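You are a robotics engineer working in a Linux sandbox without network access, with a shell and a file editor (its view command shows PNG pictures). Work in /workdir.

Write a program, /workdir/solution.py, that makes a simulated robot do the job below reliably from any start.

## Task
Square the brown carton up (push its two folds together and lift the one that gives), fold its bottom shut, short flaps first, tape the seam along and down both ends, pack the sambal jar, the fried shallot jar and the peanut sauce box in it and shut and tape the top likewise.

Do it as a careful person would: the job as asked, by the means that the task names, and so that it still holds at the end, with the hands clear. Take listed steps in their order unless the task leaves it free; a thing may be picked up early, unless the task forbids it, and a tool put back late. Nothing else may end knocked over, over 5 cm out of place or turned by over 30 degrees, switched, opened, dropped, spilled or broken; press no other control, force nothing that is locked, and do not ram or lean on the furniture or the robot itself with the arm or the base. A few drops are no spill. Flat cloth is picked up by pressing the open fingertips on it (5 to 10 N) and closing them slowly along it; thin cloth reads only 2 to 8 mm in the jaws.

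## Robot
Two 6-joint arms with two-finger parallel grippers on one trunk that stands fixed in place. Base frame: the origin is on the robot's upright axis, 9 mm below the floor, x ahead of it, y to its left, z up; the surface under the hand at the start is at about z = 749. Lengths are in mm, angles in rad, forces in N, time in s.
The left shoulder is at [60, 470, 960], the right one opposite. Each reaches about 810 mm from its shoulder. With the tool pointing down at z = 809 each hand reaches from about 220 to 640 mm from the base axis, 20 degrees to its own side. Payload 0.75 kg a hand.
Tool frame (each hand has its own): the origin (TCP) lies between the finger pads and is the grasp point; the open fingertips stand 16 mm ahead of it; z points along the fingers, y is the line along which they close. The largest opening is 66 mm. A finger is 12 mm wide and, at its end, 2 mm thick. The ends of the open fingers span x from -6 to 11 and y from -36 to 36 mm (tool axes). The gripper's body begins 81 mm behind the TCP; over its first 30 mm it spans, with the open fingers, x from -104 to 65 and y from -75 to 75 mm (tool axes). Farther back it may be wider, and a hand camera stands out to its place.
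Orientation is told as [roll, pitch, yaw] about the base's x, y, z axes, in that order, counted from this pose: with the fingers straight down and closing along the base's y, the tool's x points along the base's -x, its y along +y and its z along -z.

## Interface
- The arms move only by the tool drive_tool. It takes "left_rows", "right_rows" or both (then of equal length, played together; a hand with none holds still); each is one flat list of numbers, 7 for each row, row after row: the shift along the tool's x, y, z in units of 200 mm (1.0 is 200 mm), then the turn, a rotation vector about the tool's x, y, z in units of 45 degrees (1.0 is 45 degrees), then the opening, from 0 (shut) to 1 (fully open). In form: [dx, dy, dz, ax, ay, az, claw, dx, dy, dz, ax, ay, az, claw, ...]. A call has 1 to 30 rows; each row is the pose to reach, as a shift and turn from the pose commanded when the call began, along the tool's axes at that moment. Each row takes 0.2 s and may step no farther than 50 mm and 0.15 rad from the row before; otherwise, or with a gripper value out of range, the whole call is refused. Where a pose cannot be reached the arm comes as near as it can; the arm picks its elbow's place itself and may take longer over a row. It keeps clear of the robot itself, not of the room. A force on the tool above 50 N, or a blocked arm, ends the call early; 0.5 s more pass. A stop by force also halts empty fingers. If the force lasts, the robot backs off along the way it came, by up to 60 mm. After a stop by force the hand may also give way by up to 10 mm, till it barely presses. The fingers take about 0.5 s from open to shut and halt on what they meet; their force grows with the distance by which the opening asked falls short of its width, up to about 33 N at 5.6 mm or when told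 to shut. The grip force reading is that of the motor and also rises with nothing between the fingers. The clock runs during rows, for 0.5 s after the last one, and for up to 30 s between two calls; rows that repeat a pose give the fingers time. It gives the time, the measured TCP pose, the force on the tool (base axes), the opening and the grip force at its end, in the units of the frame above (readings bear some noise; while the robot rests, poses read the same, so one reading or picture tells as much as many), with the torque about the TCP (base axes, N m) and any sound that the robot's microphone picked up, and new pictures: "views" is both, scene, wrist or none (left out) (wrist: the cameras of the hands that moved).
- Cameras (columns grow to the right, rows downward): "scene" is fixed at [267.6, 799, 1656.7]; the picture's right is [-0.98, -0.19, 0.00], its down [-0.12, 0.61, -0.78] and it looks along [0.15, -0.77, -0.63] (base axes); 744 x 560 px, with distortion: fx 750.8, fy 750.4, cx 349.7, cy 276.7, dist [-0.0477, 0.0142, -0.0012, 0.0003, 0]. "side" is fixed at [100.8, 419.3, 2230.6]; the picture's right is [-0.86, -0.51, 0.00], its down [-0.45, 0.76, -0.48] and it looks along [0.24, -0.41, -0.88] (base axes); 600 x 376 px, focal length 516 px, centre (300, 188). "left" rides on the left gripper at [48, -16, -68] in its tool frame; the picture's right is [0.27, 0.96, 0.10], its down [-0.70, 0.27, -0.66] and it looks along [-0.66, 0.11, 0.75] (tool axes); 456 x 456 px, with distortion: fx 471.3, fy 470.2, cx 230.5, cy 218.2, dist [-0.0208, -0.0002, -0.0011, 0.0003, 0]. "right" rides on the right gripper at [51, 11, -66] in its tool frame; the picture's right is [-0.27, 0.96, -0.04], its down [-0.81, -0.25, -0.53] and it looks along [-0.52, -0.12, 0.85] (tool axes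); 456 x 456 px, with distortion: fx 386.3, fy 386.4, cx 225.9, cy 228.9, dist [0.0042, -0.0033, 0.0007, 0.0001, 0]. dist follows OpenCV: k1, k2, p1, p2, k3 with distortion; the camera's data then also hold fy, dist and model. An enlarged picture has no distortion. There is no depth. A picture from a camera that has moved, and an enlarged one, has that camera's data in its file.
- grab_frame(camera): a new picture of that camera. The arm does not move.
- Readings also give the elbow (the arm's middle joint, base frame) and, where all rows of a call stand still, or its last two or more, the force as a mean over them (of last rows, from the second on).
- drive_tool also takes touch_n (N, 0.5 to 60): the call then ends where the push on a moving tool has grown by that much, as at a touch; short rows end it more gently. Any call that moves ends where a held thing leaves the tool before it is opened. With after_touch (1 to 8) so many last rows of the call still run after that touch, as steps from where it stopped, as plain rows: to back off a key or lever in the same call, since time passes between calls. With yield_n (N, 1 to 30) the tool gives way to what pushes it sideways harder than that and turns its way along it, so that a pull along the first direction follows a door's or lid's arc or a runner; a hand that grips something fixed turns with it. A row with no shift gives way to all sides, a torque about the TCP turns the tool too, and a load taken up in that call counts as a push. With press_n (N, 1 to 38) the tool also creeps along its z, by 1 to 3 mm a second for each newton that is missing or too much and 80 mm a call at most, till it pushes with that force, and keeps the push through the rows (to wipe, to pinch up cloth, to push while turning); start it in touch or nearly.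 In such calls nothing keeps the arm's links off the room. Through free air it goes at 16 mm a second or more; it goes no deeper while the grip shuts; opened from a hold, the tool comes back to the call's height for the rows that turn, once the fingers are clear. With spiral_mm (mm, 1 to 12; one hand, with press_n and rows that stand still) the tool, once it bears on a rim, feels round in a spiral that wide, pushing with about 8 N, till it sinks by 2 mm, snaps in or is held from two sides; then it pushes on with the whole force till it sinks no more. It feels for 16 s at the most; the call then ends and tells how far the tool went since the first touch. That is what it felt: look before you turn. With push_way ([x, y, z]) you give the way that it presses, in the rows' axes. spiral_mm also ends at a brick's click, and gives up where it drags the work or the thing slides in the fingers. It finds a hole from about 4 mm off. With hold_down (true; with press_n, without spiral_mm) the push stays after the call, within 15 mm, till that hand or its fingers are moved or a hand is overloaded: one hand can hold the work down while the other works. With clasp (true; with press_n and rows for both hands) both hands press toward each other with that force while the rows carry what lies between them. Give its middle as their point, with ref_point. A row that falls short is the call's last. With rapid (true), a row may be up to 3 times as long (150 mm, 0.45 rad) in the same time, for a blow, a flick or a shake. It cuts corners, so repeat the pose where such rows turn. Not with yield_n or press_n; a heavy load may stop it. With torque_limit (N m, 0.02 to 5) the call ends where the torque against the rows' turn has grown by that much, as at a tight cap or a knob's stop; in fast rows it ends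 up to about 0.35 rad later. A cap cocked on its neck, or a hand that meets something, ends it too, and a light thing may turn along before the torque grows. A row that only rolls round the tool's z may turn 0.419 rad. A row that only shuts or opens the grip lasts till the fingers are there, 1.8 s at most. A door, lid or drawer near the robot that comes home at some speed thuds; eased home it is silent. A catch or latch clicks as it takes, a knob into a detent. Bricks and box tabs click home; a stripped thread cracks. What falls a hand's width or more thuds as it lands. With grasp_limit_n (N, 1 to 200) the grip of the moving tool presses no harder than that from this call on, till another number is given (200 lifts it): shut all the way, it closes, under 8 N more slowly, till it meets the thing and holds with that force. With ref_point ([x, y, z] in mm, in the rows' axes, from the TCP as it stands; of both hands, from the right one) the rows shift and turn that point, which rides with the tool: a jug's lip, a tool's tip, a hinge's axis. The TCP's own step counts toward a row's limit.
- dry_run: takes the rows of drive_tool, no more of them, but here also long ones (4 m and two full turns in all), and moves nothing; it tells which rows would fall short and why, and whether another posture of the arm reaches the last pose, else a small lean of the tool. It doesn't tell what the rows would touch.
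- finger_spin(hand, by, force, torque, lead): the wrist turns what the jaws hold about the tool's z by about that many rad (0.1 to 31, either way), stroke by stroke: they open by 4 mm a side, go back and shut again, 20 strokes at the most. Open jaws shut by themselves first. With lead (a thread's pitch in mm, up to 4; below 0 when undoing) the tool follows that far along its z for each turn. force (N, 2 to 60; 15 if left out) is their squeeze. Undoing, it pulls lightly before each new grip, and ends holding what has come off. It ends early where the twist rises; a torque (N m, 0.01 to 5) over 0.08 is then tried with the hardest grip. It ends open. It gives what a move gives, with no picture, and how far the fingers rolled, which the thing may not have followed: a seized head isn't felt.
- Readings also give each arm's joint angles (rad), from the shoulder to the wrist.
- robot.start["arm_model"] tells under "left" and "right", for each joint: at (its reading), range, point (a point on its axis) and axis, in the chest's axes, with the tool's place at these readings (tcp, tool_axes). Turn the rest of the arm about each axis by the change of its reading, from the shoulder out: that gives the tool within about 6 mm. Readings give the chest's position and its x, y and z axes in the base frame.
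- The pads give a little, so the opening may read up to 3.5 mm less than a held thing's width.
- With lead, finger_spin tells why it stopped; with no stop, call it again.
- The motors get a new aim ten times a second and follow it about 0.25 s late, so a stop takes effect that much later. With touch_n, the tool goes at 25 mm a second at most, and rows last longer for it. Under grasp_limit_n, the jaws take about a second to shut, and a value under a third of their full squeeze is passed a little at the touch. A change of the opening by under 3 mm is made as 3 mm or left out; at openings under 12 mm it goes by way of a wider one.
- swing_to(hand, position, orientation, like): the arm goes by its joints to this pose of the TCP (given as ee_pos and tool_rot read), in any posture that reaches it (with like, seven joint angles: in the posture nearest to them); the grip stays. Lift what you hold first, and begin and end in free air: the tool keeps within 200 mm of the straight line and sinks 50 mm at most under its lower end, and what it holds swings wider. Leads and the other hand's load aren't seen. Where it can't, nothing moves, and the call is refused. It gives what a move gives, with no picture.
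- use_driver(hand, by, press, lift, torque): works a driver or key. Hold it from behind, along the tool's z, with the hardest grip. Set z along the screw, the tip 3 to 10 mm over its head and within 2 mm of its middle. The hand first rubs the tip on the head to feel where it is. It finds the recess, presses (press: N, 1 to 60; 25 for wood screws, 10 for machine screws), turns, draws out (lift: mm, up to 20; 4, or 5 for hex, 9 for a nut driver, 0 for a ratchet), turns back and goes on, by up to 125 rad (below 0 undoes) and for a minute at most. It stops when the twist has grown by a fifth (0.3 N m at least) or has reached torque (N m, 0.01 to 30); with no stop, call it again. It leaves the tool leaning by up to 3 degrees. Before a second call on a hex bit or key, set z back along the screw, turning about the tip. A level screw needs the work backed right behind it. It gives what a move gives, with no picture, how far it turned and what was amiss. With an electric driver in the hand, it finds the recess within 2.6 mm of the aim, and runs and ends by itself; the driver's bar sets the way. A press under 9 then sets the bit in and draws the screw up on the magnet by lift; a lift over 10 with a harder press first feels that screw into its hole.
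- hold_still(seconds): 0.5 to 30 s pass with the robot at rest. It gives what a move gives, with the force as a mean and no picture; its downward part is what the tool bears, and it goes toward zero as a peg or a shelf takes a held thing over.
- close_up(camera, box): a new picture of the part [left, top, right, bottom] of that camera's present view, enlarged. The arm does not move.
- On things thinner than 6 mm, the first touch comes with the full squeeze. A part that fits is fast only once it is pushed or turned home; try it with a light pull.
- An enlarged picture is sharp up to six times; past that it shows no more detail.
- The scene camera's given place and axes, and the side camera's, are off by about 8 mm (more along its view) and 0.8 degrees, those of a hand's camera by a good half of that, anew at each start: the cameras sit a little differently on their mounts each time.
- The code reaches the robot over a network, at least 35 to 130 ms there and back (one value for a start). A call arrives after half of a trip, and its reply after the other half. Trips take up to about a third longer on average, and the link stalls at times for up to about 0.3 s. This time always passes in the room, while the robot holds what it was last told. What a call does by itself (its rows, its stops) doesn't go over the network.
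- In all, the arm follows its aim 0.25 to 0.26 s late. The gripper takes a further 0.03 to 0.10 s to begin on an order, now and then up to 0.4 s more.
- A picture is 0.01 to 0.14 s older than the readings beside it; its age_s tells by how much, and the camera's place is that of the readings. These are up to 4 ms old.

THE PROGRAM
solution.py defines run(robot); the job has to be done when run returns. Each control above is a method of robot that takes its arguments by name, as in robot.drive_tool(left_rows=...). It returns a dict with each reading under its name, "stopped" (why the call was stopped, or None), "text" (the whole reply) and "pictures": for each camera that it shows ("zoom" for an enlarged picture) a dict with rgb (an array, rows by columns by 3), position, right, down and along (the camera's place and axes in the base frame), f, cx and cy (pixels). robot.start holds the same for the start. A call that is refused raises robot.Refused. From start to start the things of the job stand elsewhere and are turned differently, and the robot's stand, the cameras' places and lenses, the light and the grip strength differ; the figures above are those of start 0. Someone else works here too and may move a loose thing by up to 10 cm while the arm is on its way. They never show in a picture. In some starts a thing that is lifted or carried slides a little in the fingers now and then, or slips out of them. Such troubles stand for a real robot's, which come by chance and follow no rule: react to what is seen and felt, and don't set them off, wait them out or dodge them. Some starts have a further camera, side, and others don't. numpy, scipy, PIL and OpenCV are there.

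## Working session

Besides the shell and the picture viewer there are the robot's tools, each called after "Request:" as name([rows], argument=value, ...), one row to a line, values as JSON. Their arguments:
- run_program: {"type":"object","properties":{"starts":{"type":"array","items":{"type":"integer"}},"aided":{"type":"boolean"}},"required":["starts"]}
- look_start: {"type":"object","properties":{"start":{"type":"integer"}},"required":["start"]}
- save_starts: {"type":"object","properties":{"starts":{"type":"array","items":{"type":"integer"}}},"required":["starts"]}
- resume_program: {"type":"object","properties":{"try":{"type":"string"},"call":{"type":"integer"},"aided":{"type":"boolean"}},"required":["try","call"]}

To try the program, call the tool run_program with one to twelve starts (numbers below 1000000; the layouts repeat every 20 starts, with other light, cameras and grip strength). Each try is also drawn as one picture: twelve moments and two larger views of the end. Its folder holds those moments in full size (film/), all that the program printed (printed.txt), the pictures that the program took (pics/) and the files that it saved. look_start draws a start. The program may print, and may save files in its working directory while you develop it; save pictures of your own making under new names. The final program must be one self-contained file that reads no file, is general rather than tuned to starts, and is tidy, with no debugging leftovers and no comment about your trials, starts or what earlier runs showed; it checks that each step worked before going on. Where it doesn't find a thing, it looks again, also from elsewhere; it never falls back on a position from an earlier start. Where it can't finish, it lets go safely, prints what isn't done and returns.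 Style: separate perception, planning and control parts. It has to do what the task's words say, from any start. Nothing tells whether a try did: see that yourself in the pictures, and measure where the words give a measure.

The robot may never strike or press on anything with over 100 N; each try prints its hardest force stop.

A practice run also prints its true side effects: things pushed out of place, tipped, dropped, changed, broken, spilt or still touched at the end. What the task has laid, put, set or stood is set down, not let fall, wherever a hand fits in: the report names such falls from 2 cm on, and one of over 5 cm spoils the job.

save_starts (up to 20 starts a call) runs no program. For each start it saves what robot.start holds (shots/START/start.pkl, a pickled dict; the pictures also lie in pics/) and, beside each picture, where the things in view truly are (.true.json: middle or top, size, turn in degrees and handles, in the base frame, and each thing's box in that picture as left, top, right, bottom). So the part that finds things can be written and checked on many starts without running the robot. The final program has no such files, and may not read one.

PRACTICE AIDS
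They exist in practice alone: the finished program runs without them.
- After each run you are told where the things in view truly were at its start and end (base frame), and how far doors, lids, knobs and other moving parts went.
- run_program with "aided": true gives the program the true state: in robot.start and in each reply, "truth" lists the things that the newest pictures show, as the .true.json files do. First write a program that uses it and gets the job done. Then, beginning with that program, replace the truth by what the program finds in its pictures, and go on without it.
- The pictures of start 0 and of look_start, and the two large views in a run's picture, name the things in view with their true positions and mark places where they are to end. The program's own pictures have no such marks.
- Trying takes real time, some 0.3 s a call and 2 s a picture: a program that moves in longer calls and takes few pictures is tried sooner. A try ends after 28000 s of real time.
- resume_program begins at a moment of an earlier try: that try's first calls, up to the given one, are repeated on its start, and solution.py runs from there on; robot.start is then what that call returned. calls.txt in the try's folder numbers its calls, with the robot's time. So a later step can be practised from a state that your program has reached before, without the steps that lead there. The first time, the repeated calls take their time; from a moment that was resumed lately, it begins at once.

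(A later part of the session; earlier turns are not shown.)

```bash
cd /workdir && cat src/i_skills.py
```

```text
# ======================================================================================
# Control: the skills
# ======================================================================================

class Skills:
    """What the hands do to the things. Each skill begins and ends with empty hands in free air."""

    def __init__(self, rig, eyes):
        self.rig, self.eyes, self.scene = rig, eyes, eyes.scene

    def space(self, hand, *but, opening=OPENING):
        """What a hand has to keep clear of while it works on some things."""
        other = OTHER[hand]
        return Space(self.rig, hand, self.scene.boxes(*but), self.rig.arms[other].joints(REST[other]), opening)

    def begin(self, hand, reach, opening=None, speed=220.):
        """Bring a hand to the first pose of a reach."""
        require(reach.rating > 0, f"the {hand} hand cannot reach its work")
        if opening is not None:
            self.rig.open(hand, opening)
        travel(self.rig, hand, reach.posture, self.scene.boxes(), speed)

    def begin_at_carton(self, hand, poses, opening):
        self.begin(hand, best_reach(self.space(hand, "carton", *self.scene.packed, opening=opening), [poses]), opening)

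    def back_off(self):
        """After a mishap, stop pushing, let go and draw the hands back from whatever they are near."""
        rig, scene = self.rig, self.scene
        if scene.in_hand == "gun":
            scene.gun = Gun(planar(*rig.tips("right")[:2], scene.table, heading(scene.gun.pose[:, 0])))
        scene.in_hand = None
        with contextlib.suppress(Trouble):
            rig.relax(*HANDS)
        for hand in HANDS:
            with contextlib.suppress(Trouble):
                if rig.drives[hand].held is not None or 1 < rig.opening(hand) < 30:
                    rig.release(hand, max(44, min(rig.opening(hand) + 14, OPENING)))
                if Space(rig, hand, self.scene.boxes()).clearance(rig.drives[hand].goal) < 20:
                    rig.move_by(hand, 30 * UP - 60 * rig.goal(hand)[:3, 2], 60)
                rig.restart(hand)

    # ---- The goods

    def pull_box(self):
        """Draw the box, which neither hand can grasp where it is, nearer."""
        rig, scene = self.rig, self.scene
        hand, reach, there = plan_pull(scene, {h: self.space(h, BOX) for h in HANDS}, scene.goods[BOX])
        self.eyes.rest(OTHER[hand])
        self.begin(hand, reach, OPENING)
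        rig.settle(hand)
        self.eyes.check_good(BOX, hand)
        rig.move({hand: reach.poses[1]}, 40, opening=24)
        rig.press({hand: -7 * UP})
        rig.move({hand: reach.poses[2]}, 50)
        rig.relax(hand)
        scene.goods[BOX] = there
        rig.move_by(hand, 60 * UP)

    def carry(self, plan):
        """Take a good by one reach and set it down by another; where that fails, set it back."""
        rig, scene, name = self.rig, self.scene, plan.there.name
        hand, pick, put = plan.hand, plan.pick, plan.put
        require(put.rating > 0, f"the {name} cannot be set down where it should")
        planned = scene.goods[name].pose
        self.begin(hand, pick, OPENING)
        rig.move({hand: pick.poses[1]}, settle=True)
        good = self.eyes.check_good(name, hand)
        above, _, hover, grasp = (good.pose @ inv(planned) @ pose for pose in pick.poses)
        rig.move({hand: [hover, grasp]}, 50)
        width = rig.grip(hand, 20 if good.round else 15)
        rig.take(hand, good.spheres(), .2, good.box().pose[:3, 3], good.pose[:3, 3])
        require(.6 * good.size[1] < width < good.size[1] + 8, f"the fingers missed the {name}")
        rig.move({hand: above})
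        require(rig.holds(hand), f"the {name} slipped from the fingers")
        lifted, scene.in_hand = rig.drives[hand].goal, name
        try:
            self.begin(hand, put, speed=160)
            self.set_down(hand, put.poses, replace(good, pose=plan.there.pose))
        finally:
            if rig.holds(hand):
                rig.move({hand: shift(max(0, put.poses[0][2, 3] - rig.goal(hand)[2, 3]) * UP) @ rig.goal(hand)})
                travel(rig, hand, lifted, scene.boxes(), 160)
                self.set_down(hand, [above, hover, grasp], good)

    def set_down(self, hand, poses, good):
        """Lower a held good through some poses till it is felt to be borne, let go and go back."""
        rig = self.rig
        rig.settle(hand)
        for pose in [*poses[1:-1], shift(14 * UP) @ poses[-1]]:
            rig.move({hand: pose}, 90)
            require(rig.holds(hand), f"the {good.name} slipped from the fingers")
            require(rig.lag(hand)[2] < 9, f"the {good.name} meets something on its way down")
        hanging = rig.lag(hand)[2]
        for depth in (4, 9, 14):
            if rig.lag(hand)[2] < hanging + 3:
                rig.move({hand: shift(-depth * UP) @ poses[-1]}, 30)
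        require(rig.lag(hand)[2] >= hanging + 3, f"nothing bears the {good.name}")
        rig.release(hand, min(rig.opening(hand) + 14, OPENING))
        self.scene.goods[good.name], self.scene.in_hand = good, None
        rig.move({hand: poses[-2::-1]}, 120)

    # ---- The flat carton

    def drag_carton(self):
        """Slide the flat carton under the fingertips to where it is squared up."""
        rig, way = self.rig, plan_drag(self.scene)
        holds = [tips_at(vec(0, 0, 10 + 6 * np.sin(tilt)), aim(lean(Y, tilt), y=side * X))
                 for tilt in rad([0, 14]) for side in (-1, 1)]
        reach = best_reach(self.space("right", "carton"),
                           [[shift(40 * UP) @ way[0] @ hold, *[pose @ hold for pose in way]] for hold in holds], 8)
        self.begin("right", reach, OPENING)
        rig.settle("right")
        self.eyes.check_carton("right")
        rig.move({"right": reach.poses[1]}, 40)
        rig.press({"right": -8 * UP})
        rig.move({"right": reach.poses[2:]}, 70)
        self.scene.carton = Carton.lying(station(SQUARING, self.scene.table), self.scene.carton.skew)
        rig.relax("right")
        rig.move_by("right", 70 * UP)

    def square_carton(self):
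        """Push the folds together, lift the right one and lay the tube over till its creases keep it square."""
        rig, base = self.rig, self.scene.carton.base(self.scene.table)
        length = base[:3, 0]

        def low(place, height):
            return scoop_pose(base, place, height, lean(-X, rad(45)))

        def swung(angle, toward, rise=2.6):
            return scoop_pose(base, hinge + 140 * np.cos(rad(angle)), rise + 140 * np.sin(rad(angle)), toward)

        stop = [stop_pose(base, rad(tilt)) for tilt in (24, 32, 42, 50, 50)]
        self.begin_at_carton("left", [shift(40 * UP) @ stop[0]], OPENING)
        self.begin_at_carton("right", [low(262, 40)], OPENING)
        rig.settle(*HANDS)
        self.eyes.check_carton(*HANDS)
        rig.move({"left": stop[0], "right": low(262, 1.4)}, 40)
        rig.press({"left": -10 * UP, "right": -5 * UP})
        base = shift(np.clip(rig.lag("right")[2], -4, 4) * UP) @ base
        rig.move({"right": low(262, 16)}, 40, push={"right": 0 * UP})
        rig.move({"right": low(252, 7.5)}, 40, settle=True)
        rig.move({"right": low(234, 7.5)}, 30)
        hinge = 94 + rig.lag("right") @ length
        for angle, force in ((3, 10), (6, 14), (12, 13), (20, 9), (32, 5)):
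            rig.move({"right": swung(angle, lean(-X, rad(45)))}, 40, push={"right": -force * length})
        for (angle, force, tilt), pose in zip(((50, 3, 35), (70, 2, 22), (85, 2, 12), (98, 2, 5)), stop[1:]):
            rig.move({"left": pose, "right": swung(angle, lean(-X, rad(tilt)))}, 50,
                     push={"left": -4 * UP, "right": -force * length})
        rig.move({"right": swung(98, -UP)}, 50, push={"right": -2 * length - 10 * UP})
        rig.relax("left")
        rig.move_by("left", 150 * UP - 130 * length)
        over = [swung(angle, lean(Y, rad(15)), 6) for angle in np.linspace(100, 133, 6)]
        rig.move({"right": over[1:]}, 50, push={"right": -length - 4 * UP})
        rig.wait(12)
        rig.move({"right": over[::-1]}, 50, push={"right": -2 * UP})
        rig.move({"right": swung(96, lean(Y, rad(15)), 26)}, 50, push={"right": 0 * UP})
        rig.move_by("right", 50 * UP)
        self.scene.carton = Carton.lying(self.scene.carton.base(self.scene.table), 0.)

    # ---- The squared carton

    def clasp_carton(self, goal, rolls, lift, hold, force=8.):
        """Take the carton by its short walls between both hands and set it down at a pose, or as near as there is room."""
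        rig, carton = self.rig, self.scene.carton
        start = carton.pose @ shift(Carton.HALF[1] * np.sin(carton.skew) * X)
        spaces = {h: self.space(h, "carton", *self.scene.packed, opening=60) for h in HANDS}
        goal, plan = plan_clasp(spaces, start, [shift(-short * Y) @ goal for short in (0, 15, 35, 60)], rolls, lift, *hold)

        def part(index):
            return {h: plan[h].poses[index] for h in HANDS}

        def squeeze(pose):
            return {h: -force * END[h] * pose[:3, 0] for h in HANDS}

        for hand in HANDS:
            self.begin(hand, plan[hand], 60)
        rig.settle(*HANDS)
        self.eyes.check_carton(*HANDS)
        rig.move(part(1), 40)
        rig.press(squeeze(start))
        rig.move(part(2), 60)
        rig.move(part(slice(3, -3)), 80, push=squeeze(goal))
        rig.move(part(-3), 50)
        self.scene.carton = replace(carton, pose=goal, skew=0.)
        rig.relax(*HANDS)
        rig.move(part(slice(-2, None)), 60)

    def shift_carton(self, goal):
        """Slide the full carton to a pose, or carry the empty one there; the open tube is held a little past square meanwhile."""
        carton = self.scene.carton
        if self.scene.packed:
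            self.clasp_carton(goal, [0], 0, (Y, 20 * UP), 11)
        elif carton.shut(LOWER):
            self.clasp_carton(goal, [0], 15, (Y, 20 * UP))
        else:
            self.clasp_carton(goal, [0], 15, (Y if carton.folded() else along(rad(96)), 5 * UP))

    def fold_flaps(self):
        """Fold the upper short flaps in and the long ones over them, and hold those down till their creases set.

        Short flaps that are let go spring up and block the long ones. So each hand holds one
        down with a finger while its other finger brings the far long flap over it.
        """
        rig, carton = self.rig, self.scene.carton
        length = carton.pose[:3, 0]

        def straddle(hand, keys):
            return [straddle_pose(carton, hand, place, rad(roll), opening) for place, roll, opening in keys]

        def both(keys, inward, down):
            rig.move({h: straddle(h, keys) for h in HANDS}, 40, opening=keys[-1][2],
                     push={h: -END[h] * inward * length - down * UP for h in HANDS})

        def short(*arc):
            return [(on_short_flap(rad(angle), lever), 12, OPENING) for angle, lever in arc]

        def withdraw(hand):
            rig.move({hand: straddle(hand, [(held, 78, 60)])}, 40, opening=60, push={hand: -5 * UP})
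            rig.move({hand: straddle(hand, [((84, 8), 78, 60)])}, 30, push={hand: 0 * UP})
            rig.move({hand: straddle(hand, [((135, 22), 78, 60), ((150, 90), 60, 60)])}, 80)

        def lay_flat(hand, side):
            angles, reach = plan_laying(Space(rig, hand, self.scene.boxes("carton", *self.scene.packed), opening=0), carton, side)
            self.begin(hand, reach, 0)
            rig.settle(hand)
            rig.move({hand: reach.poses[1:3]}, 60)
            for pose, angle in zip(reach.poses[3:], angles[1:]):
                force = -4 * carton.flap(side, angle)[:3, 0]
                rig.move({hand: pose, OTHER[hand]: rig.goal(OTHER[hand])}, 60,
                         push={hand: force, OTHER[hand]: -15 * UP - level(force)})
            rig.press({hand: -11 * UP, OTHER[hand]: -11 * UP})
            require(abs(rig.lag(hand)[2]) < 9 and norm(rig.lag(hand)) < 14, "a long flap does not go down")
            carton.flaps[UPPER, side] = np.pi / 2
            return reach.poses[-3:]

        held, first = (74, -4), [((135, 40), 12, OPENING)]
        for hand in HANDS:
            self.begin_at_carton(hand, straddle(hand, first + [(held, 12, OPENING), (held, 78, 42)]), OPENING)
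        rig.settle(*HANDS)
        self.eyes.check_carton(*HANDS)
        both(short((0, 45)), 0, 0)
        both(short((20, 45)), 3.5, 1)
        both(short((35, 43), (50, 40)), 3, 3.5)
        both(short((65, 36), (80, 30), (100, 26)), -1, 9)
        require(all(abs(rig.lag(h)[2]) < 8 for h in HANDS), "a short flap does not go down")
        both([(held, 43, OPENING)], 0, 10)
        both([(held, 66, 56)], 0, 11)
        both([(held, 78, 42)], 0, 11)
        carton.flaps[UPPER, :NEAR] = rad([90, 52, 90])
        rig.press({"right": -15 * UP})
        withdraw("left")
        easing = {"left": lay_flat("left", NEAR)}
        withdraw("right")
        carton.flaps[UPPER, FAR] = rad(30)
        easing["right"] = lay_flat("right", FAR)
        rig.wait(12)
        rig.move(easing, 40, push={h: 0 * UP for h in HANDS})
        rig.move({h: shift(50 * UP + 40 * END[h] * length) @ rig.goal(h) for h in HANDS})
        carton.flaps[UPPER] = rad([88, 52, 88, 52])

    def open_near_flap(self):
        """Bend the near long flap outward to let a hand in, holding the carton by the far one."""
        rig, carton = self.rig, self.scene.carton
        pinch = flap_poses(carton, FAR, [carton.flaps[UPPER, FAR]], (0, 15, 26), aim(lean(X, rad(20)), y=Y))[0]
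        first, R = carton.flaps[UPPER, NEAR], aim(lean(-X, rad(35)), y=-Y)
        angles = np.linspace(first, rad(-100), 7)
        outside = shift(-OPENING / 2 * carton.pose[:3, 1])
        inside, *arc = (outside @ pose for pose in flap_poses(carton, NEAR, [first], (-20, 5, 55), R)
                        + flap_poses(carton, NEAR, angles, (-3, 5, 55), R))
        self.begin_at_carton("left", [shift(75 * UP) @ pinch, pinch], 50)
        self.begin_at_carton("right", [shift(45 * UP) @ inside, *arc], OPENING)
        rig.settle(*HANDS)
        self.eyes.check_carton(*HANDS)
        rig.move({"left": pinch, "right": inside}, 70)
        rig.grip("left")
        rig.move({"left": pinch, "right": arc[0]}, 50, push={"left": -6 * UP})
        for pose, angle in zip(arc[1:], angles[1:]):
            force = 3.5 * carton.flap(NEAR, angle)[:3, 0]
            rig.move({"left": pinch, "right": pose}, 50, push={"left": -6 * UP - level(force), "right": force})
        rig.wait(10)
        rig.move({"left": [pinch] * 4, "right": arc[-2:-6:-1]}, 50, push={"left": -3 * UP, "right": 0 * UP})
        rig.release("left", 50)
        rig.move({h: shift(80 * UP) @ rig.goal(h) for h in HANDS})
        carton.flaps[UPPER, NEAR] = rad(-58)

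    # ---- The tape gun

    def grip_gun(self, reach, mass):
        """Shut the right hand on the gun's handle, by a reach that was planned for the gun as last seen."""
        rig, scene = self.rig, self.scene
        self.begin("right", reach, 44)
        rig.settle("right")
        gun = self.eyes.check_gun()
        if scene.gun_home is None:
            scene.gun_home = gun.pose
        rig.move({"right": [shift(z * UP) @ gun.pose @ Gun.GRASP for z in (50, 0)]}, 50)
        width = rig.grip("right")
        rig.take("right", gun.spheres(), mass, *apply(gun.pose, [Gun.BALANCE, Gun.ROLLER]))
        require(15 < width < 28, "the fingers missed the gun's handle")
        scene.in_hand = "gun"

    def leave_gun(self, pose):
        self.rig.release("right", 44)
        self.scene.gun, self.scene.in_hand = Gun(pose), None
        self.rig.move_by("right", 80 * UP)

    def slide_gun(self, goal):
        """Slide the gun over the table to a pose."""
        way = [blend(self.scene.gun.pose, goal, t) @ Gun.GRASP for t in np.linspace(0, 1, 5)]
        self.grip_gun(best_reach(self.space("right", "gun", opening=44), [[shift(70 * UP) @ way[0], *way]]), 0)
        self.rig.move({"right": way[1:]}, 80)
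        self.leave_gun(goal)

    def roll_gun(self):
        """Tip the fallen gun a quarter turn toward lying as it should."""
        rig, scene = self.rig, self.scene
        reach = plan_gun_roll(self.space("right", "gun", opening=44), scene.gun, scene.table)
        self.begin("right", reach, OPENING)
        rig.settle("right")
        rig.move({"right": reach.poses[1]}, 50)
        require(15 < rig.grip("right") < 38, "the fingers missed the gun's handle")
        rig.move({"right": reach.poses[2:-1]}, 60)
        rig.release("right", 58)
        rig.move({"right": reach.poses[-1]}, 40)

    def tape_seam(self):
        """Pick the gun up till it hangs from the right hand, tape the upper seam and lay the gun down again."""
        rig, scene = self.rig, self.scene
        lift = plan_gun_lift(self.space("right", "gun", opening=44), scene.gun, scene.table)
        self.grip_gun(lift, Gun.MASS)
        rig.move({"right": lift.poses[2:]}, 90)
        require(rig.holds("right"), "the gun slipped from the fingers")
        hanging = rig.drives["right"].goal
        try:
            return self.run_tape()
        except Trouble:
            rig.relax(*HANDS)
            for hand in HANDS:
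                with contextlib.suppress(Trouble):
                    rig.move_by(hand, 60 * UP, 60)
            raise
        finally:
            if rig.holds("right"):
                travel(rig, "right", hanging, scene.boxes(), 150)
                rig.move({"right": lift.poses[:0:-1]}, 80)
                self.leave_gun(lift.poses[1] @ inv(Gun.GRASP))

    def run_tape(self):
        """With the gun in hand, tape up the right end, along the seam and down the left end, and cut the tape.

        Tells whether one whole strip was heard to come off the roll.
        """
        rig, scene, carton = self.rig, self.scene, self.scene.carton
        length, grasp = carton.pose[:3, 0], Gun.GRASP
        wall, top = Carton.OUTER[[0, 2]] + Gun.ROLLER_RADIUS

        def poses(*keys):
            hold = grasp @ spin(2, -rig.twist("right"))
            return [taping_pose(carton, place, height, rad(pitch)) @ hold for place, height, pitch in keys]

        def roller():
            gun = rig.tool("right") @ spin(2, rig.twist("right")) @ inv(grasp)
            return apply(inv(carton.pose) @ gun, Gun.ROLLER)[[0, 2]]

        def let_up(key):
            """Take the roller off the carton, as far as the gun springs back in the fingers."""
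            for _ in range(6):
                twist = rig.twist("right")
                rig.move({"right": poses(key)}, 40, push={"right": 0 * UP})
                if abs(rig.twist("right") - twist) < rad(1):
                    break

        def hop(*keys):
            """The roller would catch in the notch at a corner, so it goes round through the air."""
            let_up(keys[0])
            rig.move({"right": poses(*keys[1:])}, 70, settle=True)

        def lay(first, last, toward, force):
            """Roll from key to key; more slowly and harder where no tape is heard to come off the roll."""
            first, way = vec(*first), np.subtract(last, first)
            span, gone, misses, rips = norm(way[:2]), 0, 0, rig.sounds.count("rip")
            rig.move({"right": poses(first)}, 30)
            while misses < 9:
                rig.move({"right": poses(first + way * gone / span)}, 30, push={"right": force * toward})
                reached = max(gone, (roller() - first[:2]) @ way[:2] / span)
                if rig.sounds.count("rip") == rips:
                    gone, misses, force = gone + 1, misses + 1, force + .6
                elif reached > span - 7:
                    return
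                else:
                    gone, misses, rips = min(reached + 20, span), 0, rig.sounds.count("rip")
            let_up(first + way * gone / span - 12 * vec(toward @ length, toward[2], 0))
            raise Trouble("the tape does not take")

        rig.sounds = ""
        self.begin_at_carton("left", [astride_pose(carton, 55), astride_pose(carton, 0)], OPENING)
        rig.settle("left")
        self.eyes.check_carton("left")
        rig.move({"left": astride_pose(carton, 0)}, 40, push={"left": -14 * UP})
        carton.flaps[UPPER] = np.pi / 2
        way = poses((wall + 15, top + 5, -8), (wall + 15, 0, -8), (0, top, -8), (-wall, top, -57), (-wall, 3, -57))
        self.begin("right", best_reach(self.space("right", "carton", *scene.packed, opening=22), [way]), speed=150)
        rig.settle("right")
        grasp = self.eyes.check_hold()
        rig.move({"right": poses((wall + 15, 2, -8))}, 70, settle=True)
        lay((wall, 2, -8), (wall, 40, -8), -length, 4.5)
        hop((wall + 12, 42, -8), (wall + 6, top, -8), (wall - 5, top + 12, -4), (92, top + 11, -4))
        lay((92, top, -4), (10, top, -7), -UP, 7)
        rig.move({"left": astride_pose(carton, 12)}, 30, push={"left": 0 * UP})
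        rig.move_by("left", 60 * UP - 40 * length)
        self.begin_at_carton("left", [steadying_pose(carton, 33), steadying_pose(carton, 0)], 0)
        rig.settle("left")
        rig.move({"left": steadying_pose(carton, 0)}, 40)
        rig.press({"left": -17 * UP})
        lay((-10, top, -7), (-96, top, -10), -UP, 7)
        hop((-94, top + 13, -10), (-105, top + 15, -55), (-wall - 10, top + 6, -57), (-wall - 10, 45, -57))
        lay((-wall, 45, -57), (-wall, 2, -57), length, 4)
        whole, height = "snap" not in rig.sounds, roller()[1]
        for step, pitch in enumerate((-48, -41, -34, -27, -20)):
            rig.move({"right": poses((-wall, height - step, pitch))}, 30, push={"right": 4 * length})
            if rig.sounds.endswith("snap"):
                break
        let_up((-wall - 16, height, -30))
        rig.move({"right": poses((-wall - 36, 130, -25))})
        rig.relax("left")
        rig.move({"left": [shift(z * UP) @ steadying_pose(carton, 33) for z in (0, 35)]})
        return whole
```

```bash
cd /workdir && cat src/h_plan.py
```

```text
# ======================================================================================
# Planning: where things go
# ======================================================================================

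# Places (x, y, heading) for the carton at which both arms reach all that a step needs.
SQUARING, FOLDING, TAPING = (420, -45, rad(-85)), (420, 15, rad(-88)), (412, -60, rad(-64))
GUN_AT_EASE, GUN_ROLLING = (430, -590, rad(20)), (470, -480, rad(-5))
SLOTS = {BOX: 0, JARS[0]: 1, JARS[1]: -1}    # along the carton, in the order of packing
REST = {hand: frame(TOOL_DOWN, (300, -640 * END[hand], 1060)) for hand in HANDS}


def station(place, z):
    return planar(*place[:2], z, place[2])


def work_zone(table):
    """Boxes round what the carton and the hands sweep low over the table."""
    spans = [(SQUARING, (-245, -125, 0), (250, 125, 200)), (SQUARING, (0, -35, 0), (385, 35, 200)),
             (FOLDING, (-165, -140, 0), (165, 125, 200)), (FOLDING, (-232, -78, 55), (232, 78, 200)),
             (FOLDING, (-220, -35, 0), (220, 35, 200)), (FOLDING, (-365, -32, 62), (365, 32, 200)),
             (TAPING, (-125, -90, 0), (125, 90, 200)), (TAPING, (-285, -30, 0), (285, 30, 200))]
    return [Box.spanning(low, high, station(place, table)) for place, low, high in spans]


def room_round(box, boxes):
    """How far a box is from some others."""
    grid = np.meshgrid(*[np.linspace(-h, h, int(h / 12) + 2) for h in box.half])
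    points = apply(box.pose, np.stack(grid, -1).reshape(-1, 3))
    return min(other.distance(points).min() for other in boxes)


def berth(good):
    """Spheres that cover a good and the open fingers beside it; at a jar, those may turn to wherever there is room."""
    fingers = [(0, 0 if good.round else side * 47, good.size[2]) for side in (-1, 1)]
    return np.r_[good.spheres(), np.c_[apply(good.pose, fingers), [20, 20]]]


def out_of_zone(good, zone):
    """How far a good stands aside from those boxes of the work zone that reach down to it."""
    return min((box.distance(vec(x, y, box.pose[2, 3])) - radius + 5 for x, y, _, radius in good.spheres() for box in zone
                if box.pose[2, 3] - box.half[2] < good.pose[2, 3] + good.size[2] + 8), default=np.inf)


def spots(scene, good, zone, places):
    """Poses on the bare table for a good, each with the room that it has there."""
    boxes = scene.boxes("table", good.name)
    for (x, y), yaw in itertools.product(places, (0,) if good.round else (0, np.pi / 2)):
        there = replace(good, pose=planar(x, y, scene.table, heading(scene.corner[:, 0]) + yaw))
        centres, radii = np.hsplit(berth(there), [3])
        to_edge = inside(scene.corner, centres[:2]).min() - good.size[1] / 2
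        if to_edge > 0:
            to_things = min((box.distance(centres) - radii[:, 0]).min() for box in boxes)
            yield min(to_edge + 5, to_things + 5, out_of_zone(there, zone)), there


def plan_parking(scene, arm):
    """The goods that have to be moved, at places out of the work zone from where an arm can pack them."""
    zone, options = work_zone(scene.table), []

    def in_reach(place, slack=0):
        return 270 - slack < norm(place[:2] - arm.shoulder[:2]) < (590 if SLOTS[good.name] > 0 else 548) + slack

    for good in scene.loose_goods():
        places = filter(in_reach, itertools.product(range(280, 660, 12), range(120, 480, 12)))
        found = [(min(room, 30) - norm(there.pose[:3, 3] - good.pose[:3, 3]) / 200, there)
                 for room, there in spots(scene, good, zone, places)]
        if in_reach(good.pose[:, 3], 12):
            found.append((min(out_of_zone(good, zone) + 10, 40), good))
        found.sort(key=lambda option: -option[0])
        options.append(found[:100] + found[100:400:5])
    require(all(options), "there is no room to set the goods aside")
    rooms = list(np.ix_(*[[room for room, _ in found] for found in options]))
    spheres = [np.array([berth(there) for _, there in found]) for found in options]
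    for i, j in itertools.combinations(range(len(options)), 2):
        a, b = spheres[i][:, None, :, None], spheres[j][None, :, None]
        between = (norm(a[..., :2] - b[..., :2]) - a[..., 3] - b[..., 3]).min((2, 3))
        rooms.append(np.minimum(between + 3, 32).reshape(np.broadcast_shapes(rooms[i].shape, rooms[j].shape)))
    moves = sum(np.ix_(*[[float(there is not scene.goods[there.name]) for _, there in found] for found in options]))
    worth = -5 * np.log(sum(np.exp(-room / 5) for room in rooms)) - 4 * moves
    places = [found[k][1] for found, k in zip(options, np.unravel_index(worth.argmax(), worth.shape))]
    return sorted((there for there in places if there is not scene.goods[there.name]),
                  key=lambda there: (not there.round, norm(scene.goods[there.name].pose[:3, 3] - arm.shoulder)))


def handover_spots(scene, good):
    """The best places between both arms for a good that only one of them reaches."""
    found = sorted(spots(scene, good, [], itertools.product(range(330, 540, 24), range(-60, 130, 24))),
                   key=lambda spot: norm(spot[1].pose[:2, 3] - (400, 20)) / 10 - min(spot[0], 40))
    return [there for room, there in found[:6] if room > 5]


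def plan_gun_aside(scene):
    """The nearest pose toward the right arm's side at which the gun is out of the work zone."""
    poses = [blend(scene.gun.pose, station(GUN_AT_EASE, scene.table), t) for t in (0, .4, .6, .8, 1)]
    zone = work_zone(scene.table)
    return max(poses, key=lambda pose: min(15, *(room_round(box, zone) for box in Gun(pose).boxes())))


def plan_drag(scene):
    """Poses of the flat carton's middle on its way to where it is squared up, turning it where there is room.

    It turns with the fingertips only while it slides, so a short way is drawn out into loops.
    """
    start, goal = scene.carton.base(scene.table), station(SQUARING, scene.table)
    middle, boxes = shift(BLANK.OFFSET * X), scene.boxes("table", "carton")
    distance, angle = gap(start @ middle, goal @ middle)
    loops = max(0, int(np.ceil((400 * angle - distance) / 110)))

    def way(lateness):
        return [frame(blend(start, goal, t ** lateness)[:3, :3],
                      blend(start @ middle, goal @ middle, t)[:3, 3] + 18 * (along(np.pi * (2 * loops * t + .5)) - Y))
                for t in np.linspace(0, 1, 9 + 8 * loops)]

    def room(poses):
        return sum(min(20, room_round(Box(pose, vec(*BLANK.HALF, 10)), boxes)) for pose in poses)

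    return max(map(way, (1, 3, .5)), key=room)


# ======================================================================================
# Planning: how the hands take hold and move
# ======================================================================================

@dataclass
class Reach:
    """Tool poses for one hand, how well its arm goes through them, and its posture at the first."""
    rating: float
    posture: np.ndarray
    poses: list


def best_reach(space, ways, room=20.):
    return max((Reach(*space.rate(poses, room), poses) for poses in ways), key=lambda reach: reach.rating)


def grasp_of(good, yaw, tilt):
    """Tool pose round a good's top, with the fingers swung by a tilt toward a direction of its frame."""
    depth = (14 if good.round else 19) * (1 - tilt / 6)
    return good.pose @ spin(2, yaw) @ tips_at(vec(5 * np.sin(tilt), 0, good.size[2] - depth), aim(lean(X, tilt), y=Y))


def plan_grasp(space, good, tilt, look=True):
    """The way down to a good: from high above it, perhaps by a pose to look from, by just above it, to round it."""
    outward = heading(good.pose[:3, 3] - space.arm.shoulder) - heading(good.pose[:, 0])
    yaws = outward + rad([0, 30, -30, 60, -60, 90, -90, 135, -135]) if good.round else wrap(vec(0, np.pi) - outward) + outward
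    grasps = [grasp_of(good, yaw, tilt) for yaw in sorted(yaws, key=lambda yaw: abs(yaw - outward))]
    ways = [[shift(z * UP) @ grasp for z in (110, 42, 0)] for grasp in grasps]
    return best_reach(space, [[above, *[hover @ shift(20 * X)] * look, hover, grasp] for above, hover, grasp in ways], 15)


@dataclass
class Carry:
    """The ways of a hand down to a good and to a new place for it, and the good as it is to stand there."""
    hand: str
    pick: Reach
    put: Reach
    there: Good

    @property
    def rating(self):
        return min(self.pick.rating, self.put.rating)


def plan_carry(space, good, there):
    plans = {tilt: Carry(space.arm.hand, plan_grasp(space, good, tilt), plan_grasp(space, there, tilt, look=False), there)
             for tilt in rad([0, 20, 40, 55])}
    return plans[max(plans, key=lambda tilt: plans[tilt].rating * (1 - tilt / 2))]


def plan_pull(scene, spaces, good):
    """A hand, its reach and the outcome for drawing a far box nearer under the fingertips; lengthwise, so that it does not tip."""
    plans, top = [], apply(good.pose, good.size[2] * UP)
    for step in (along(angle) for angle in rad(np.arange(105, 256, 15))):
        places = [replace(good, pose=shift(distance * step) @ good.pose) for distance in (35, 70, 110)]
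        room = min(room_round(place.box(), scene.boxes("table", good.name)) for place in places)
        for (hand, space), tilt in itertools.product(spaces.items(), rad([35, 48, 60])):
            R = aim(lean(top - space.arm.shoulder, tilt), x=-UP)
            touch = tips_at(top - 6 * R[:, 0], R)
            reach = best_reach(space, [[shift(50 * UP) @ touch, touch, shift(110 * step) @ touch]], 15)
            worth = min(reach.rating, .4, room / 30) * (abs(step @ good.pose[:3, 0]) - step[0])
            plans.append((worth, hand, reach, places[-1]))
    return max(plans, key=lambda plan: plan[0])[1:]


def plan_packing(space, carton, good):
    """How the left hand carries a good into the carton.

    The box stands across the middle and a jar at each end; to reach the right end, the hand
    leans. Its wide parts stay over the side whose flap is bent open.
    """
    slot, inner = SLOTS[good.name], Carton.HALF[0] - Carton.BOARD / 2
    place = (slot * (inner - max(good.size[0] / 2, 28) - 5), -18) if slot else (0, -12)
    floor = 2 * Carton.BOARD - Carton.OUTER[2]
    there = replace(good, pose=carton.pose @ planar(*place, floor, heading(slot * X if slot else -Y)))
    plans = []
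    for tilt in rad([15, 22, 30] if slot > 0 else [0]):
        grasp, inward = grasp_of(there, 0, tilt), -(slot or 1) * carton.pose[:3, 0]
        way = [shift(z * UP + d * inward) @ grasp for z, d in ((188, 22 if slot else 55), (90, 22), (55, 0), (0, 0))]
        plans.append(Carry("left", plan_grasp(space, good, tilt), best_reach(space, [way], 4), there))
    return max(plans, key=lambda plan: plan.rating)


def stop_pose(base, tilt, height=0.):
    """The left hand with its fingertips' edges at the flat carton's left fold."""
    R = aim(lean(X, tilt), x=-X)
    return base @ tips_at(vec(-114, 0, height) - 6 * R[:, 0], R)


def scoop_pose(base, place, height, toward):
    """The right hand, pointing in a direction, with its outer fingertip at a place along the flat carton."""
    R = aim(toward, x=-Y)
    return base @ tips_at(vec(place, 0, height) + OPENING / 2 * R[:, 1], R)


def turning_path(start, goal, roll, lift):
    """Poses of the carton from one to another, lifted and rolled about its length by an angle on the way."""
    top = max(start[2, 3], goal[2, 3]) + lift
    raised = [shift((top - pose[2, 3]) * UP) @ pose for pose in (start, goal @ spin(0, -roll))]
    shares = np.linspace(0, 1, 3 + int(abs(roll) / .3))
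    return [start, *[blend(*raised, t) @ spin(0, t * roll) for t in shares], goal]


def clasp_poses(hand, path, line, offset):
    """Tool poses that bring the open fingertips to a short wall of the carton, keep them there along its path, and leave.

    The fingertips lie along a line, at an offset from the wall's middle (both in the carton's
    frame). The hand rocks about that line, so that at either end it comes from a little above,
    or else from its own arm's side. From farther above it would slip.
    """
    inward = -END[hand] * unit(X - line[0] * line)

    def rock(pose):
        toward = heading(pose[:3, :3] @ inward)
        aside = np.clip(wrap(END[hand] * rad(75) - toward), -.2, .2)
        wish = pose[:3, :3].T @ lean(along(toward + aside), rad(81))
        return np.arctan2(np.cross(inward, wish) @ line, inward @ wish)

    rocks = np.linspace(rock(path[0]), rock(path[-1]), len(path) - 2)
    poses = [pose @ tips_at(offset + END[hand] * (Carton.OUTER[0] + 6 * abs(np.sin(r))) * X, expm(r * line) @ aim(inward, y=line))
             for pose, r in zip(path, [rocks[0], *rocks, rocks[-1]])]
    come, leave = (END[hand] * pose[:3, 0] for pose in (path[0], path[-1]))
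    return [shift(22 * come + 10 * UP) @ poses[0], *poses, shift(12 * leave) @ poses[-1], shift(35 * leave + 50 * UP) @ poses[-1]]


def plan_clasp(spaces, start, goals, rolls, lift, line, offset):
    """The first of some goals to which the carton can well be carried between both hands, and each hand's reach for that."""
    plans = []
    for goal, roll in itertools.product(goals, rolls):
        path = turning_path(start, goal, roll, lift)
        reaches = {h: best_reach(spaces[h], [clasp_poses(h, path, way, offset) for way in (line, -line)], 8) for h in HANDS}
        plans.append((min(reach.rating for reach in reaches.values()), goal, reaches))
        if roll == rolls[-1] and max(plan[0] for plan in plans) > .15:
            break
    return max(plans, key=lambda plan: plan[0])[1:]


def straddle_pose(carton, hand, place, roll, opening):
    """A hand with its lower fingertip over a short flap and its upper finger outside the far long flap.

    place is that fingertip's distance from the carton's middle and its height over the long flaps' hinges.
    While the flaps stand, the two hands push a little out of line, against the tube's bent to fall flat.
    """
    end, pitch = END[hand], rad(32)
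    across = np.cos(roll) * Y + np.sin(roll) * vec(-end * np.sin(pitch), 0, np.cos(pitch))
    lower = vec(end * place[0], 28 + end * np.clip(place[1] / 8, 0, 3), Carton.HINGE[1] + place[1])
    return carton.pose @ tips_at(lower + across * (opening / 2 + 1), aim(lean(-end * X, np.pi / 2 - pitch), y=end * across))


def on_short_flap(angle, lever):
    """The place of a fingertip on a short flap's outer face."""
    return 100 - lever * np.sin(angle) + 5 * np.cos(angle), -3.8 + lever * np.cos(angle) + 5 * np.sin(angle)


def flap_poses(carton, side, angles, point, R):
    """Tool poses (axes R in the carton's frame) with the fingertips at a point of a flap's frame as it turns."""
    return [tips_at(apply(carton.flap(side, angle), point), carton.pose[:3, :3] @ R) for angle in angles]


def plan_laying(space, carton, side):
    """A long flap's angles as a shut hand lays it flat, and that hand's reach: two poses to come near, those, and three to ease off.

    Both hands work near the right end, or the one's push would turn the carton about the other.
    """
    first, offset = carton.flaps[UPPER, side], 50 if side == NEAR else -50
    angles = np.linspace(first, np.pi / 2, int((np.pi / 2 - first) / .3) + 2)
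    leans = [(45, 42), (35, 42), (40, 35), (35, 28)] if side == NEAR else [(190, 42), (200, 50), (190, 58)]
    ways = []
    for (toward, tilt), x in itertools.product(rad(leans), (-UP, UP)):
        R = aim(lean(along(toward), tilt), x=x)
        near = flap_poses(carton, side, [first], (26 + 20 * max(0, -np.sin(first)), offset, 58), R)[0]
        ways.append([near @ shift(-45 * UP), near, *flap_poses(carton, side, angles, (6, offset, 53), R),
                     *flap_poses(carton, side, rad([75, 60, 45]), (8, offset, 53), R)])
    return angles, best_reach(space, ways, 10)


def astride_pose(carton, height):
    """The left hand with one fingertip on each long flap."""
    return carton.pose @ tips_at(vec(-55, 0, 53.6 + height), aim(lean(X, rad(30)), x=-X))


def steadying_pose(carton, height):
    """The shut left hand on the carton's far edge, beside the gun's way."""
    R = aim(lean(along(rad(-50)), rad(60)), x=-UP)
    return carton.pose @ tips_at(vec(-70, 56 + height / 2, 53.6 + height), R) @ spin(2, rad(270))


def taping_pose(carton, place, height, pitch):
    """Tool pose that hangs the gun over the seam, with its roller's axis at a place along the carton and a height."""
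    R = np.c_[-UP, X, -Y] @ spin(2, -pitch)[:3, :3]
    return carton.pose @ frame(R, vec(place, 0, height) - R @ Gun.ROLLER)


def gun_lift(gun, table, ease):
    """Poses of the gun from lying to hanging from its handle.

    Lifted flat it would tip in the fingers, so it is first slid toward where the arm is at
    ease, and stood up on its roll's rim.
    """
    spot = blend(gun.pose, station(GUN_AT_EASE, table), ease)

    def rolled(angle, height):
        return shift(height * UP) @ spot @ about(Gun.ROLL + Gun.ROLL_RADIUS * Y, -rad(angle) * X)

    return [gun.pose, *map(rolled, (0, 20, 45, 70, 85), (0, -3, -3, -1, 60)),
            rolled(90, 170) @ about(Gun.GRASP[:3, 3], rad(60) * UP)]


def plan_gun_roll(space, gun, table):
    """The way down to a fallen gun's handle and on with it, rolling it on its edge till it tips a quarter turn toward its plate."""
    edge, turns = {1: ((64, 6), (58, 45)), 2: ((64, 54), (82, 76)), 3: ((-62, 3), (-55, -42))}[gun.quarters]
    edge, downs = vec(Gun.ROLL[0], *edge), (-gun.pose[2, :3], -spin(0, gun.quarters * np.pi / 2)[:3, 2])
    here, ways = planar(*apply(gun.pose, edge)[:2], table, heading(gun.pose[:, 0])), []
    for ease, turn, down, x in itertools.product((0, .5, 1), rad(turns), downs, (-X, X)):
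        pivot, grasp = blend(here, station(GUN_ROLLING, table), ease), tips_at(vec(-62, -18, 29) + 8 * down, aim(down, x=x))
        poses = [gun.pose @ grasp, pivot @ inv(here) @ gun.pose @ grasp]
        poses += [pivot @ spin(0, t * turn - gun.quarters * np.pi / 2) @ shift(-edge) @ grasp for t in (.3, .65, 1)]
        ways.append([poses[0] @ shift(-60 * UP), *poses, shift(10 * UP) @ poses[-1] @ shift(-55 * UP)])
    return best_reach(space, ways, 6)


def plan_gun_lift(space, gun, table):
    """The way down to the gun and on with it until it hangs."""
    reaches = []
    for ease in (0, .35, .7, 1):
        poses = [pose @ Gun.GRASP for pose in gun_lift(gun, table, ease)]
        reaches.append(best_reach(space, [[shift(70 * UP) @ poses[0], *poses]], 15))
    return max(reaches, key=lambda reach: min(reach.rating, .6))
```

```bash
cd /workdir && cat src/h2_eyes.py src/f_model.py
```

```text
# ======================================================================================
# Control: looking
# ======================================================================================

class Eyes:
    """Takes the cameras to where they see the things, and keeps the scene up to date."""

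    def __init__(self, rig):
        self.rig, self.cameras, self.scene = rig, Cameras(rig, rig.robot.start), Scene(TABLE_HEIGHT, UNSURVEYED)
        self.last_carton, self.doubted = None, {}

    def rest(self, *hands):
        for hand in hands:
            travel(self.rig, hand, self.rig.arms[hand].joints(REST[hand]), self.scene.boxes())

    def _space(self, hand):
        return Space(self.rig, hand, self.scene.boxes(), opening=OPENING)

    def _view_from(self, hand, posture):
        """A list with the hand's view from a posture; empty if it does not get there."""
        try:
            travel(self.rig, hand, posture, self.scene.boxes())
        except Trouble:
            return []
        self.rig.open(hand, OPENING)
        return [self.cameras.take(hand)]

    def _look(self, hand, target, ray, distance):
        posture = viewpoint(self.cameras, self._space(hand), target, ray, distance)
        return [] if posture is None else self._view_from(hand, posture)

    def _overview(self, target, radius):
        """Enlarged views from those fixed cameras that see a point."""
        cameras = self.cameras
        return [cameras.enlarge(name, target, radius) for name, wide in cameras.wide.items()
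                if cameras.mask_robot(cameras.place(wide)).shows(target)]

    def _search(self, name, hand, place, find, views=()):
        """What a function finds in some views. While it finds nothing, a hand looks at a place from ever other sides."""
        outward = heading(place - self.rig.arms[hand].shoulder)
        found = find(views) if views else None
        for turn, tilt, distance in ((0, 10, 480), (50, 35, 520), (-50, 35, 520), (0, 45, 600)):
            if found is None:
                views = self._look(hand, place, lean(along(outward + rad(turn)), rad(tilt)), distance)
                views += self._overview(place, 260)
                found = find(views) if views else None
        require(found is not None, f"the {name} is not to be seen")
        return found

    # ---- At the start

    def calibrate(self):
        """Look at the flat carton from all round till all cameras agree on it; gives those views."""
        rig, cameras, scene = self.rig, self.cameras, self.scene

        def find(views):
            return next((pose for pose in (find_blank(view, scene.table) for view in views) if pose is not None), None)

        for seed in range(4):
            self.rest(*HANDS)
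            place = station(SQUARING, scene.table)[:3, 3] - 150 * Y
            pose = self._search("carton", "right", place, find, [cameras.take(name) for name in cameras.wide])
            self.rest("right")
            before, views = self._overview(pose[:3, 3], 260), []
            for hand in HANDS:
                postures = viewpoints(cameras, self._space(hand), pose[:3, 3], seed)
                for posture in most_varied(postures, 7 + seed, rig.drives[hand].goal):
                    views += self._view_from(hand, posture)
                self.rest(hand)
            pose, good = calibrate(cameras, before + views + self._overview(pose[:3, 3], 260), pose)
            count = collections.Counter(view.camera for view in good)
            if all(count[hand] >= 5 for hand in HANDS) and all(count[name] != 1 for name in cameras.wide):
                scene.table, scene.carton = pose[2, 3], Carton.lying(pose @ shift(-Blank.OFFSET * X), Blank.SKEW)
                self.last_carton = copy.deepcopy(scene.carton)
                return good
        raise Trouble("the cameras do not agree on the flat carton")

    def survey(self):
        """Find the things, the table's edges and what else stands on it."""
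        scene, around = self.scene, self.calibrate()
        views = [self.cameras.take(name) for name in self.cameras.wide]
        for hand in HANDS:
            for x, y, toward in SURVEY[hand]:
                views += self._look(hand, vec(x, y, scene.table), lean(along(rad(toward)), rad(18)), 540)
            self.rest(hand)
        self.find_goods(views)
        self.find_gun(views)
        things = [scene.carton.base(scene.table), scene.gun.pose, *(good.pose for good in scene.goods.values())]
        scene.corner = find_table_corner(views, np.array(things)[:, :3, 3])
        known = [scene.carton.bounds(), *scene.gun.boxes(), *(good.box() for good in scene.goods.values())]
        scene.fixtures = find_fixtures(views + around, scene.corner, known)

    # ---- Finding things anew

    def _last_place(self, names):
        known = [self.scene.goods[name].pose[:3, 3] for name in names if name in self.scene.goods]
        return np.mean(known, 0) if known else vec(*GOODS_AREA[0], self.scene.table)

    def find_goods(self, views=()):
        """Find the goods that are not packed yet."""
        jars = [name for name in JARS if name not in self.scene.packed]
        if jars:
            self.find_jars(jars, views)
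        if BOX not in self.scene.packed:
            self.find_box(views)

    def find_jars(self, names, views):
        scene = self.scene

        def find(views):
            jars = [jar for jar in find_jars(views, vec(*GOODS_AREA[0], scene.table), GOODS_AREA[1])
                    if scene.carton.bounds().distance(jar.box().pose[:3, 3]) > 0]
            return sorted(jars[:len(names)], key=lambda jar: -redness(views, jar)) if len(jars) >= len(names) else None

        for name, jar in zip(names, self._search(" or the ".join(names), "left", self._last_place(names), find, views)):
            scene.goods[name] = replace(jar, name=name)

    def find_box(self, views=()):
        find = functools.partial(find_box, place=vec(*GOODS_AREA[0], self.scene.table), half=GOODS_AREA[1])
        self.scene.goods[BOX] = self._search(BOX, "left", self._last_place([BOX]), find, views)

    def find_packed(self, name):
        """Find a good in the carton, where it was set down."""
        good, others = self.scene.goods[name], self.scene.boxes("table", name)
        self.scene.goods[name] = self._search(
            name, "left", good.pose[:3, 3], lambda views: find_near(Sight(views, good.pose[:3, 3], others), good))

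    def find_gun(self, views=()):
        scene = self.scene
        place = vec(*(scene.gun.pose[:2, 3] if scene.gun else GUN_AREA[0]), scene.table)

        def find(views):
            return find_gun(views, place, GUN_AREA[1]) or find_fallen_gun(views, place, (250, 250))

        scene.gun = self._search("tape gun", "right", place, find, views)

    def find_carton(self):
        """Find the carton and its shape: as it is meant to be now, or as it was last seen."""
        scene = self.scene
        middle = scene.carton.bounds().pose[:3, 3]
        for turn, tilt, distance in ((72, 42, 430), (45, 30, 520), (95, 25, 480)):
            views = [view for hand in HANDS
                     for view in self._look(hand, middle, lean(along(END[hand] * rad(turn)), rad(tilt)), distance)]
            views += self._overview(middle, 230)
            carton = views and find_carton(views, [scene.carton, self.last_carton], scene.boxes("table", "carton"))
            if carton:
                scene.carton, self.last_carton = carton, copy.deepcopy(carton)
                return
        raise Trouble("the carton is not to be seen")

    def review(self):
        self.find_carton()
        self.find_goods()
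        self.find_gun()

    # ---- A last look from close by, before a hand takes hold

    def _confirm(self, name, thing, views):
        """A thing as some views have it. One that they miss is doubted, unless it has since been found in the same place."""
        found = find_near(Sight(views, thing.pose[:3, 3]), thing)
        if found is None and (name not in self.doubted or gap(self.doubted[name], thing.pose)[0] > 8):
            self.doubted[name] = thing.pose
            raise Trouble(f"the {name} is not where it was")
        return found or thing

    def check_good(self, name, hand):
        self.scene.goods[name] = self._confirm(name, self.scene.goods[name], [self.cameras.take(hand)])
        return self.scene.goods[name]

    def check_gun(self):
        self.scene.gun = self._confirm("tape gun", self.scene.gun, [self.cameras.take("right")])
        return self.scene.gun

    def check_carton(self, *hands):
        carton = self.scene.carton
        self._confirm("carton", carton, [*map(self.cameras.take, hands), *self._overview(carton.pose[:3, 3], 230)])

    def check_hold(self):
        """The right hand's pose on the gun that hangs from it, as the left hand sees the roller."""
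        view, gun = self.cameras.take("left"), Gun(self.rig.tool("right") @ inv(Gun.GRASP))
        off = find_roller(view, gun)
        if off is None:
            return Gun.GRASP
        tipped = about(Gun.GRASP[:3, 3], np.clip(-off[2] / norm(Gun.ROLLER - Gun.GRASP[:3, 3]), -.1, .1) * Y)
        return inv(shift(Gun.ROLLER + off - apply(tipped, Gun.ROLLER)) @ tipped) @ Gun.GRASP

    def check_tape(self):
        """Whether tape is seen all along the upper seam and down both ends."""
        carton = self.scene.carton
        middle, length = carton.pose[:3, 3], carton.pose[:3, 0]
        views = [view for hand in HANDS for view in self._look(hand, middle, lean(-END[hand] * length, rad(45)), 420)]
        return np.min(tape_contrast(views, carton)) > .2

# ======================================================================================
# Models of the things
# ======================================================================================

SIDES = (X, Y, -X, -Y)                       # outward from a carton's walls; even ones are short
END = {"left": -1, "right": 1}               # the end of the carton at which each hand works
FAR, NEAR = 1, 3                             # its long sides, as it stands before the robot
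UPPER, LOWER = 0, 1
JARS, BOX = ("sambal jar", "fried shallot jar"), "peanut sauce box"      # the jar with the redder lid first


@dataclass
class Carton:
    """The carton as a tube. Its frame lies in its middle, with x along its length and z along the tube.

    flaps holds how far each flap is folded in, at the +z end and at the -z end; skew is how
    far the short walls lean toward +x from the wall at -y.
    """
    pose: np.ndarray
    flaps: np.ndarray = field(default_factory=lambda: np.zeros((2, 4)))
    skew: float = 0.

    BOARD, FLAP = 3.6, 71.2
    HALF = vec(101.8, 71.8, 0)               # to the middle of the board
    HINGE = (44.2, 48.)                      # along z, for short and long flaps
    SPAN = (67.2, 97.3)                      # half of their widths
    OUTER = vec(103.6, 73.6, 50.)            # half of its size when shut
    RIM = HINGE[1] + FLAP

    @classmethod
    def lying(cls, base, skew):
        """The tube on a long wall, given a level frame on the table under that wall's middle."""
        return cls(base @ shift(cls.OUTER[1] * UP) @ spin(0, np.pi / 2), skew=skew)

    def base(self, table):
        return planar(*self.pose[:2, 3], table, heading(self.pose[:, 0]))

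    def standing(self):
        return self.pose[2, 2] > .7

    def folded(self):
        """Whether the upper short flaps lie under the long ones, which spring half open till they are taped."""
        return (self.flaps[UPPER] > rad([65, 30, 65, 30])).all()

    def shut(self, end):
        return self.flaps[end].min() > rad(80)

    def askew(self):
        """Whether it stands open at both ends and so far out of square that a push on its short flaps would flatten it."""
        return self.standing() and not self.folded() and not self.shut(LOWER) and self.skew > rad(1.5)

    def turned_over(self):
        """The same carton with its frame's z toward its other end."""
        return Carton(self.pose @ spin(0, np.pi), self.flaps[::-1, [0, 3, 2, 1]])

    def wall(self, side):
        """Frame in the middle of a wall, with x outward and z along the tube."""
        shear = np.array([[1, np.sin(self.skew), 0], [0, np.cos(self.skew), 0], [0, 0, 1]])
        foot = -self.HALF * Y
        middle = foot + shear @ (SIDES[side] * self.HALF - foot)
        return self.pose @ planar(*middle, heading(SIDES[side]) - (0 if side % 2 else self.skew))

    def flap(self, side, angle=None, end=UPPER):
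        """Frame in the middle of a flap's hinge, with x out of its outer face and z along the flap."""
        angle = self.flaps[end, side] if angle is None else angle
        return self.wall(side) @ spin(0, end * np.pi) @ shift(0, 0, self.HINGE[side % 2]) @ spin(1, -angle)

    def panels(self):
        """Its four walls and eight flaps."""
        half = self.BOARD / 2
        walls = [Box(self.wall(s), vec(half, self.HALF[1 - s % 2], self.HINGE[s % 2])) for s in range(4)]
        return walls + [Box.spanning((-half, -self.SPAN[s % 2], 0), (half, self.SPAN[s % 2], self.FLAP), self.flap(s, end=e))
                        for e in (UPPER, LOWER) for s in range(4)]

    def bounds(self):
        corners = apply(inv(self.pose), np.concatenate([panel.corners() for panel in self.panels()]))
        return Box.spanning(corners.min(0), corners.max(0), self.pose)


@dataclass
class Good:
    """A jar or box to be packed. Its frame lies under its middle, with x along a box's long side."""
    name: str
    pose: np.ndarray
    size: np.ndarray
    round: bool

    LID = .85                        # of a jar's width

    def box(self):
        return Box(self.pose @ shift(self.size[2] / 2 * UP), self.size / 2)

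    def spheres(self):
        radius = self.size[1] / 2 + 5
        ends = vec(0, 0, self.size[2] / 2 - 20) if self.round else vec(self.size[0] / 2 - 20, 0, 0)
        return np.c_[apply(self.box().pose, [-ends, ends]), [radius, radius]]


@dataclass
class Gun:
    """The tape gun. As it lies on its plate, its frame is under its middle, with x from handle to head.

    After a fall it may rest rolled about that x by some quarter turns.
    """
    pose: np.ndarray
    quarters: int = 0

    ROLLER, ROLLER_RADIUS = vec(141.5, -49.5, 29), 12.
    ROLL, ROLL_RADIUS = vec(36, 9.5, 0), 54.
    TAPE = 48.                       # its width
    MASS, BALANCE = .4, vec(25, 0, 29)
    GRASP = tips_at(vec(-38, -18, 22), TOOL_DOWN)
    HANDLE = Box.spanning((-153, -28.5, 13), (-22, -7, 44))

    @classmethod
    def rests(cls, base):
        """The gun in each way it can rest on a level frame: on either side, on its roller, or at any pitch on its roll's rim."""
        ways = [(0, np.eye(4)), (2, shift(58 * UP)), (3, shift(45 * UP) @ spin(1, rad(-6.4)))]
        ways += [(1, shift(cls.ROLL_RADIUS * UP) @ spin(1, pitch) @ shift(-cls.ROLL[0], 0, cls.ROLL[1]))
                 for pitch in rad(np.linspace(-21.5, 49, 10))]
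        return [cls(base @ pose @ spin(0, -quarters * np.pi / 2), quarters) for quarters, pose in ways]

    def boxes(self):
        spans = [((-18, -45, 0), (90, 64, 56)), ((80, -62, 0), (154, -10, 58)), ((-153, -30, 0), (-18, -6, 46))]
        return [Box.spanning(*span, self.pose) for span in spans]

    def spheres(self):
        spheres = np.r_[[(*(self.ROLL + 32 * along(a) + 29 * UP), 30) for a in np.arange(8) * np.pi / 4],
                        *[beads((135, -42, z, 20), (105, -28, z, 22), 2) for z in (14, 44)],
                        beads((-140, -18, 29, 20), (-30, -18, 29, 20), 6)]
        return np.c_[apply(self.pose, spheres[:, :3]), spheres[:, 3]]


def inside(corner, points):
    """How far points lie inside the table's edges that meet in its near left corner."""
    return (apply(inv(corner), points)[..., :2] * [1, -1]).min(-1)


@dataclass
class Scene:
    """What is known of the table and the things on it."""
    table: float
    fixtures: list                   # boxes round what is to be left alone
    carton: Carton = None
    gun: Gun = None
    goods: dict = field(default_factory=dict)
    packed: list = field(default_factory=list)
    corner: np.ndarray = None        # frame in the table's near left corner
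    gun_home: np.ndarray = None      # where the gun lay when it was first taken
    in_hand: str = None

    def loose_goods(self):
        return [good for name, good in self.goods.items() if name not in self.packed]

    def boxes(self, *but):
        but = (*but, self.in_hand)
        things = {name: [good.box()] for name, good in self.goods.items()}
        things["table"] = [Box.spanning((150, -1200, 0), (1500, 900, self.table))]
        things["carton"] = self.carton.panels() if self.carton else []
        things["gun"] = self.gun.boxes() if self.gun else []
        return self.fixtures + [box for name, boxes in things.items() if name not in but for box in boxes]
```

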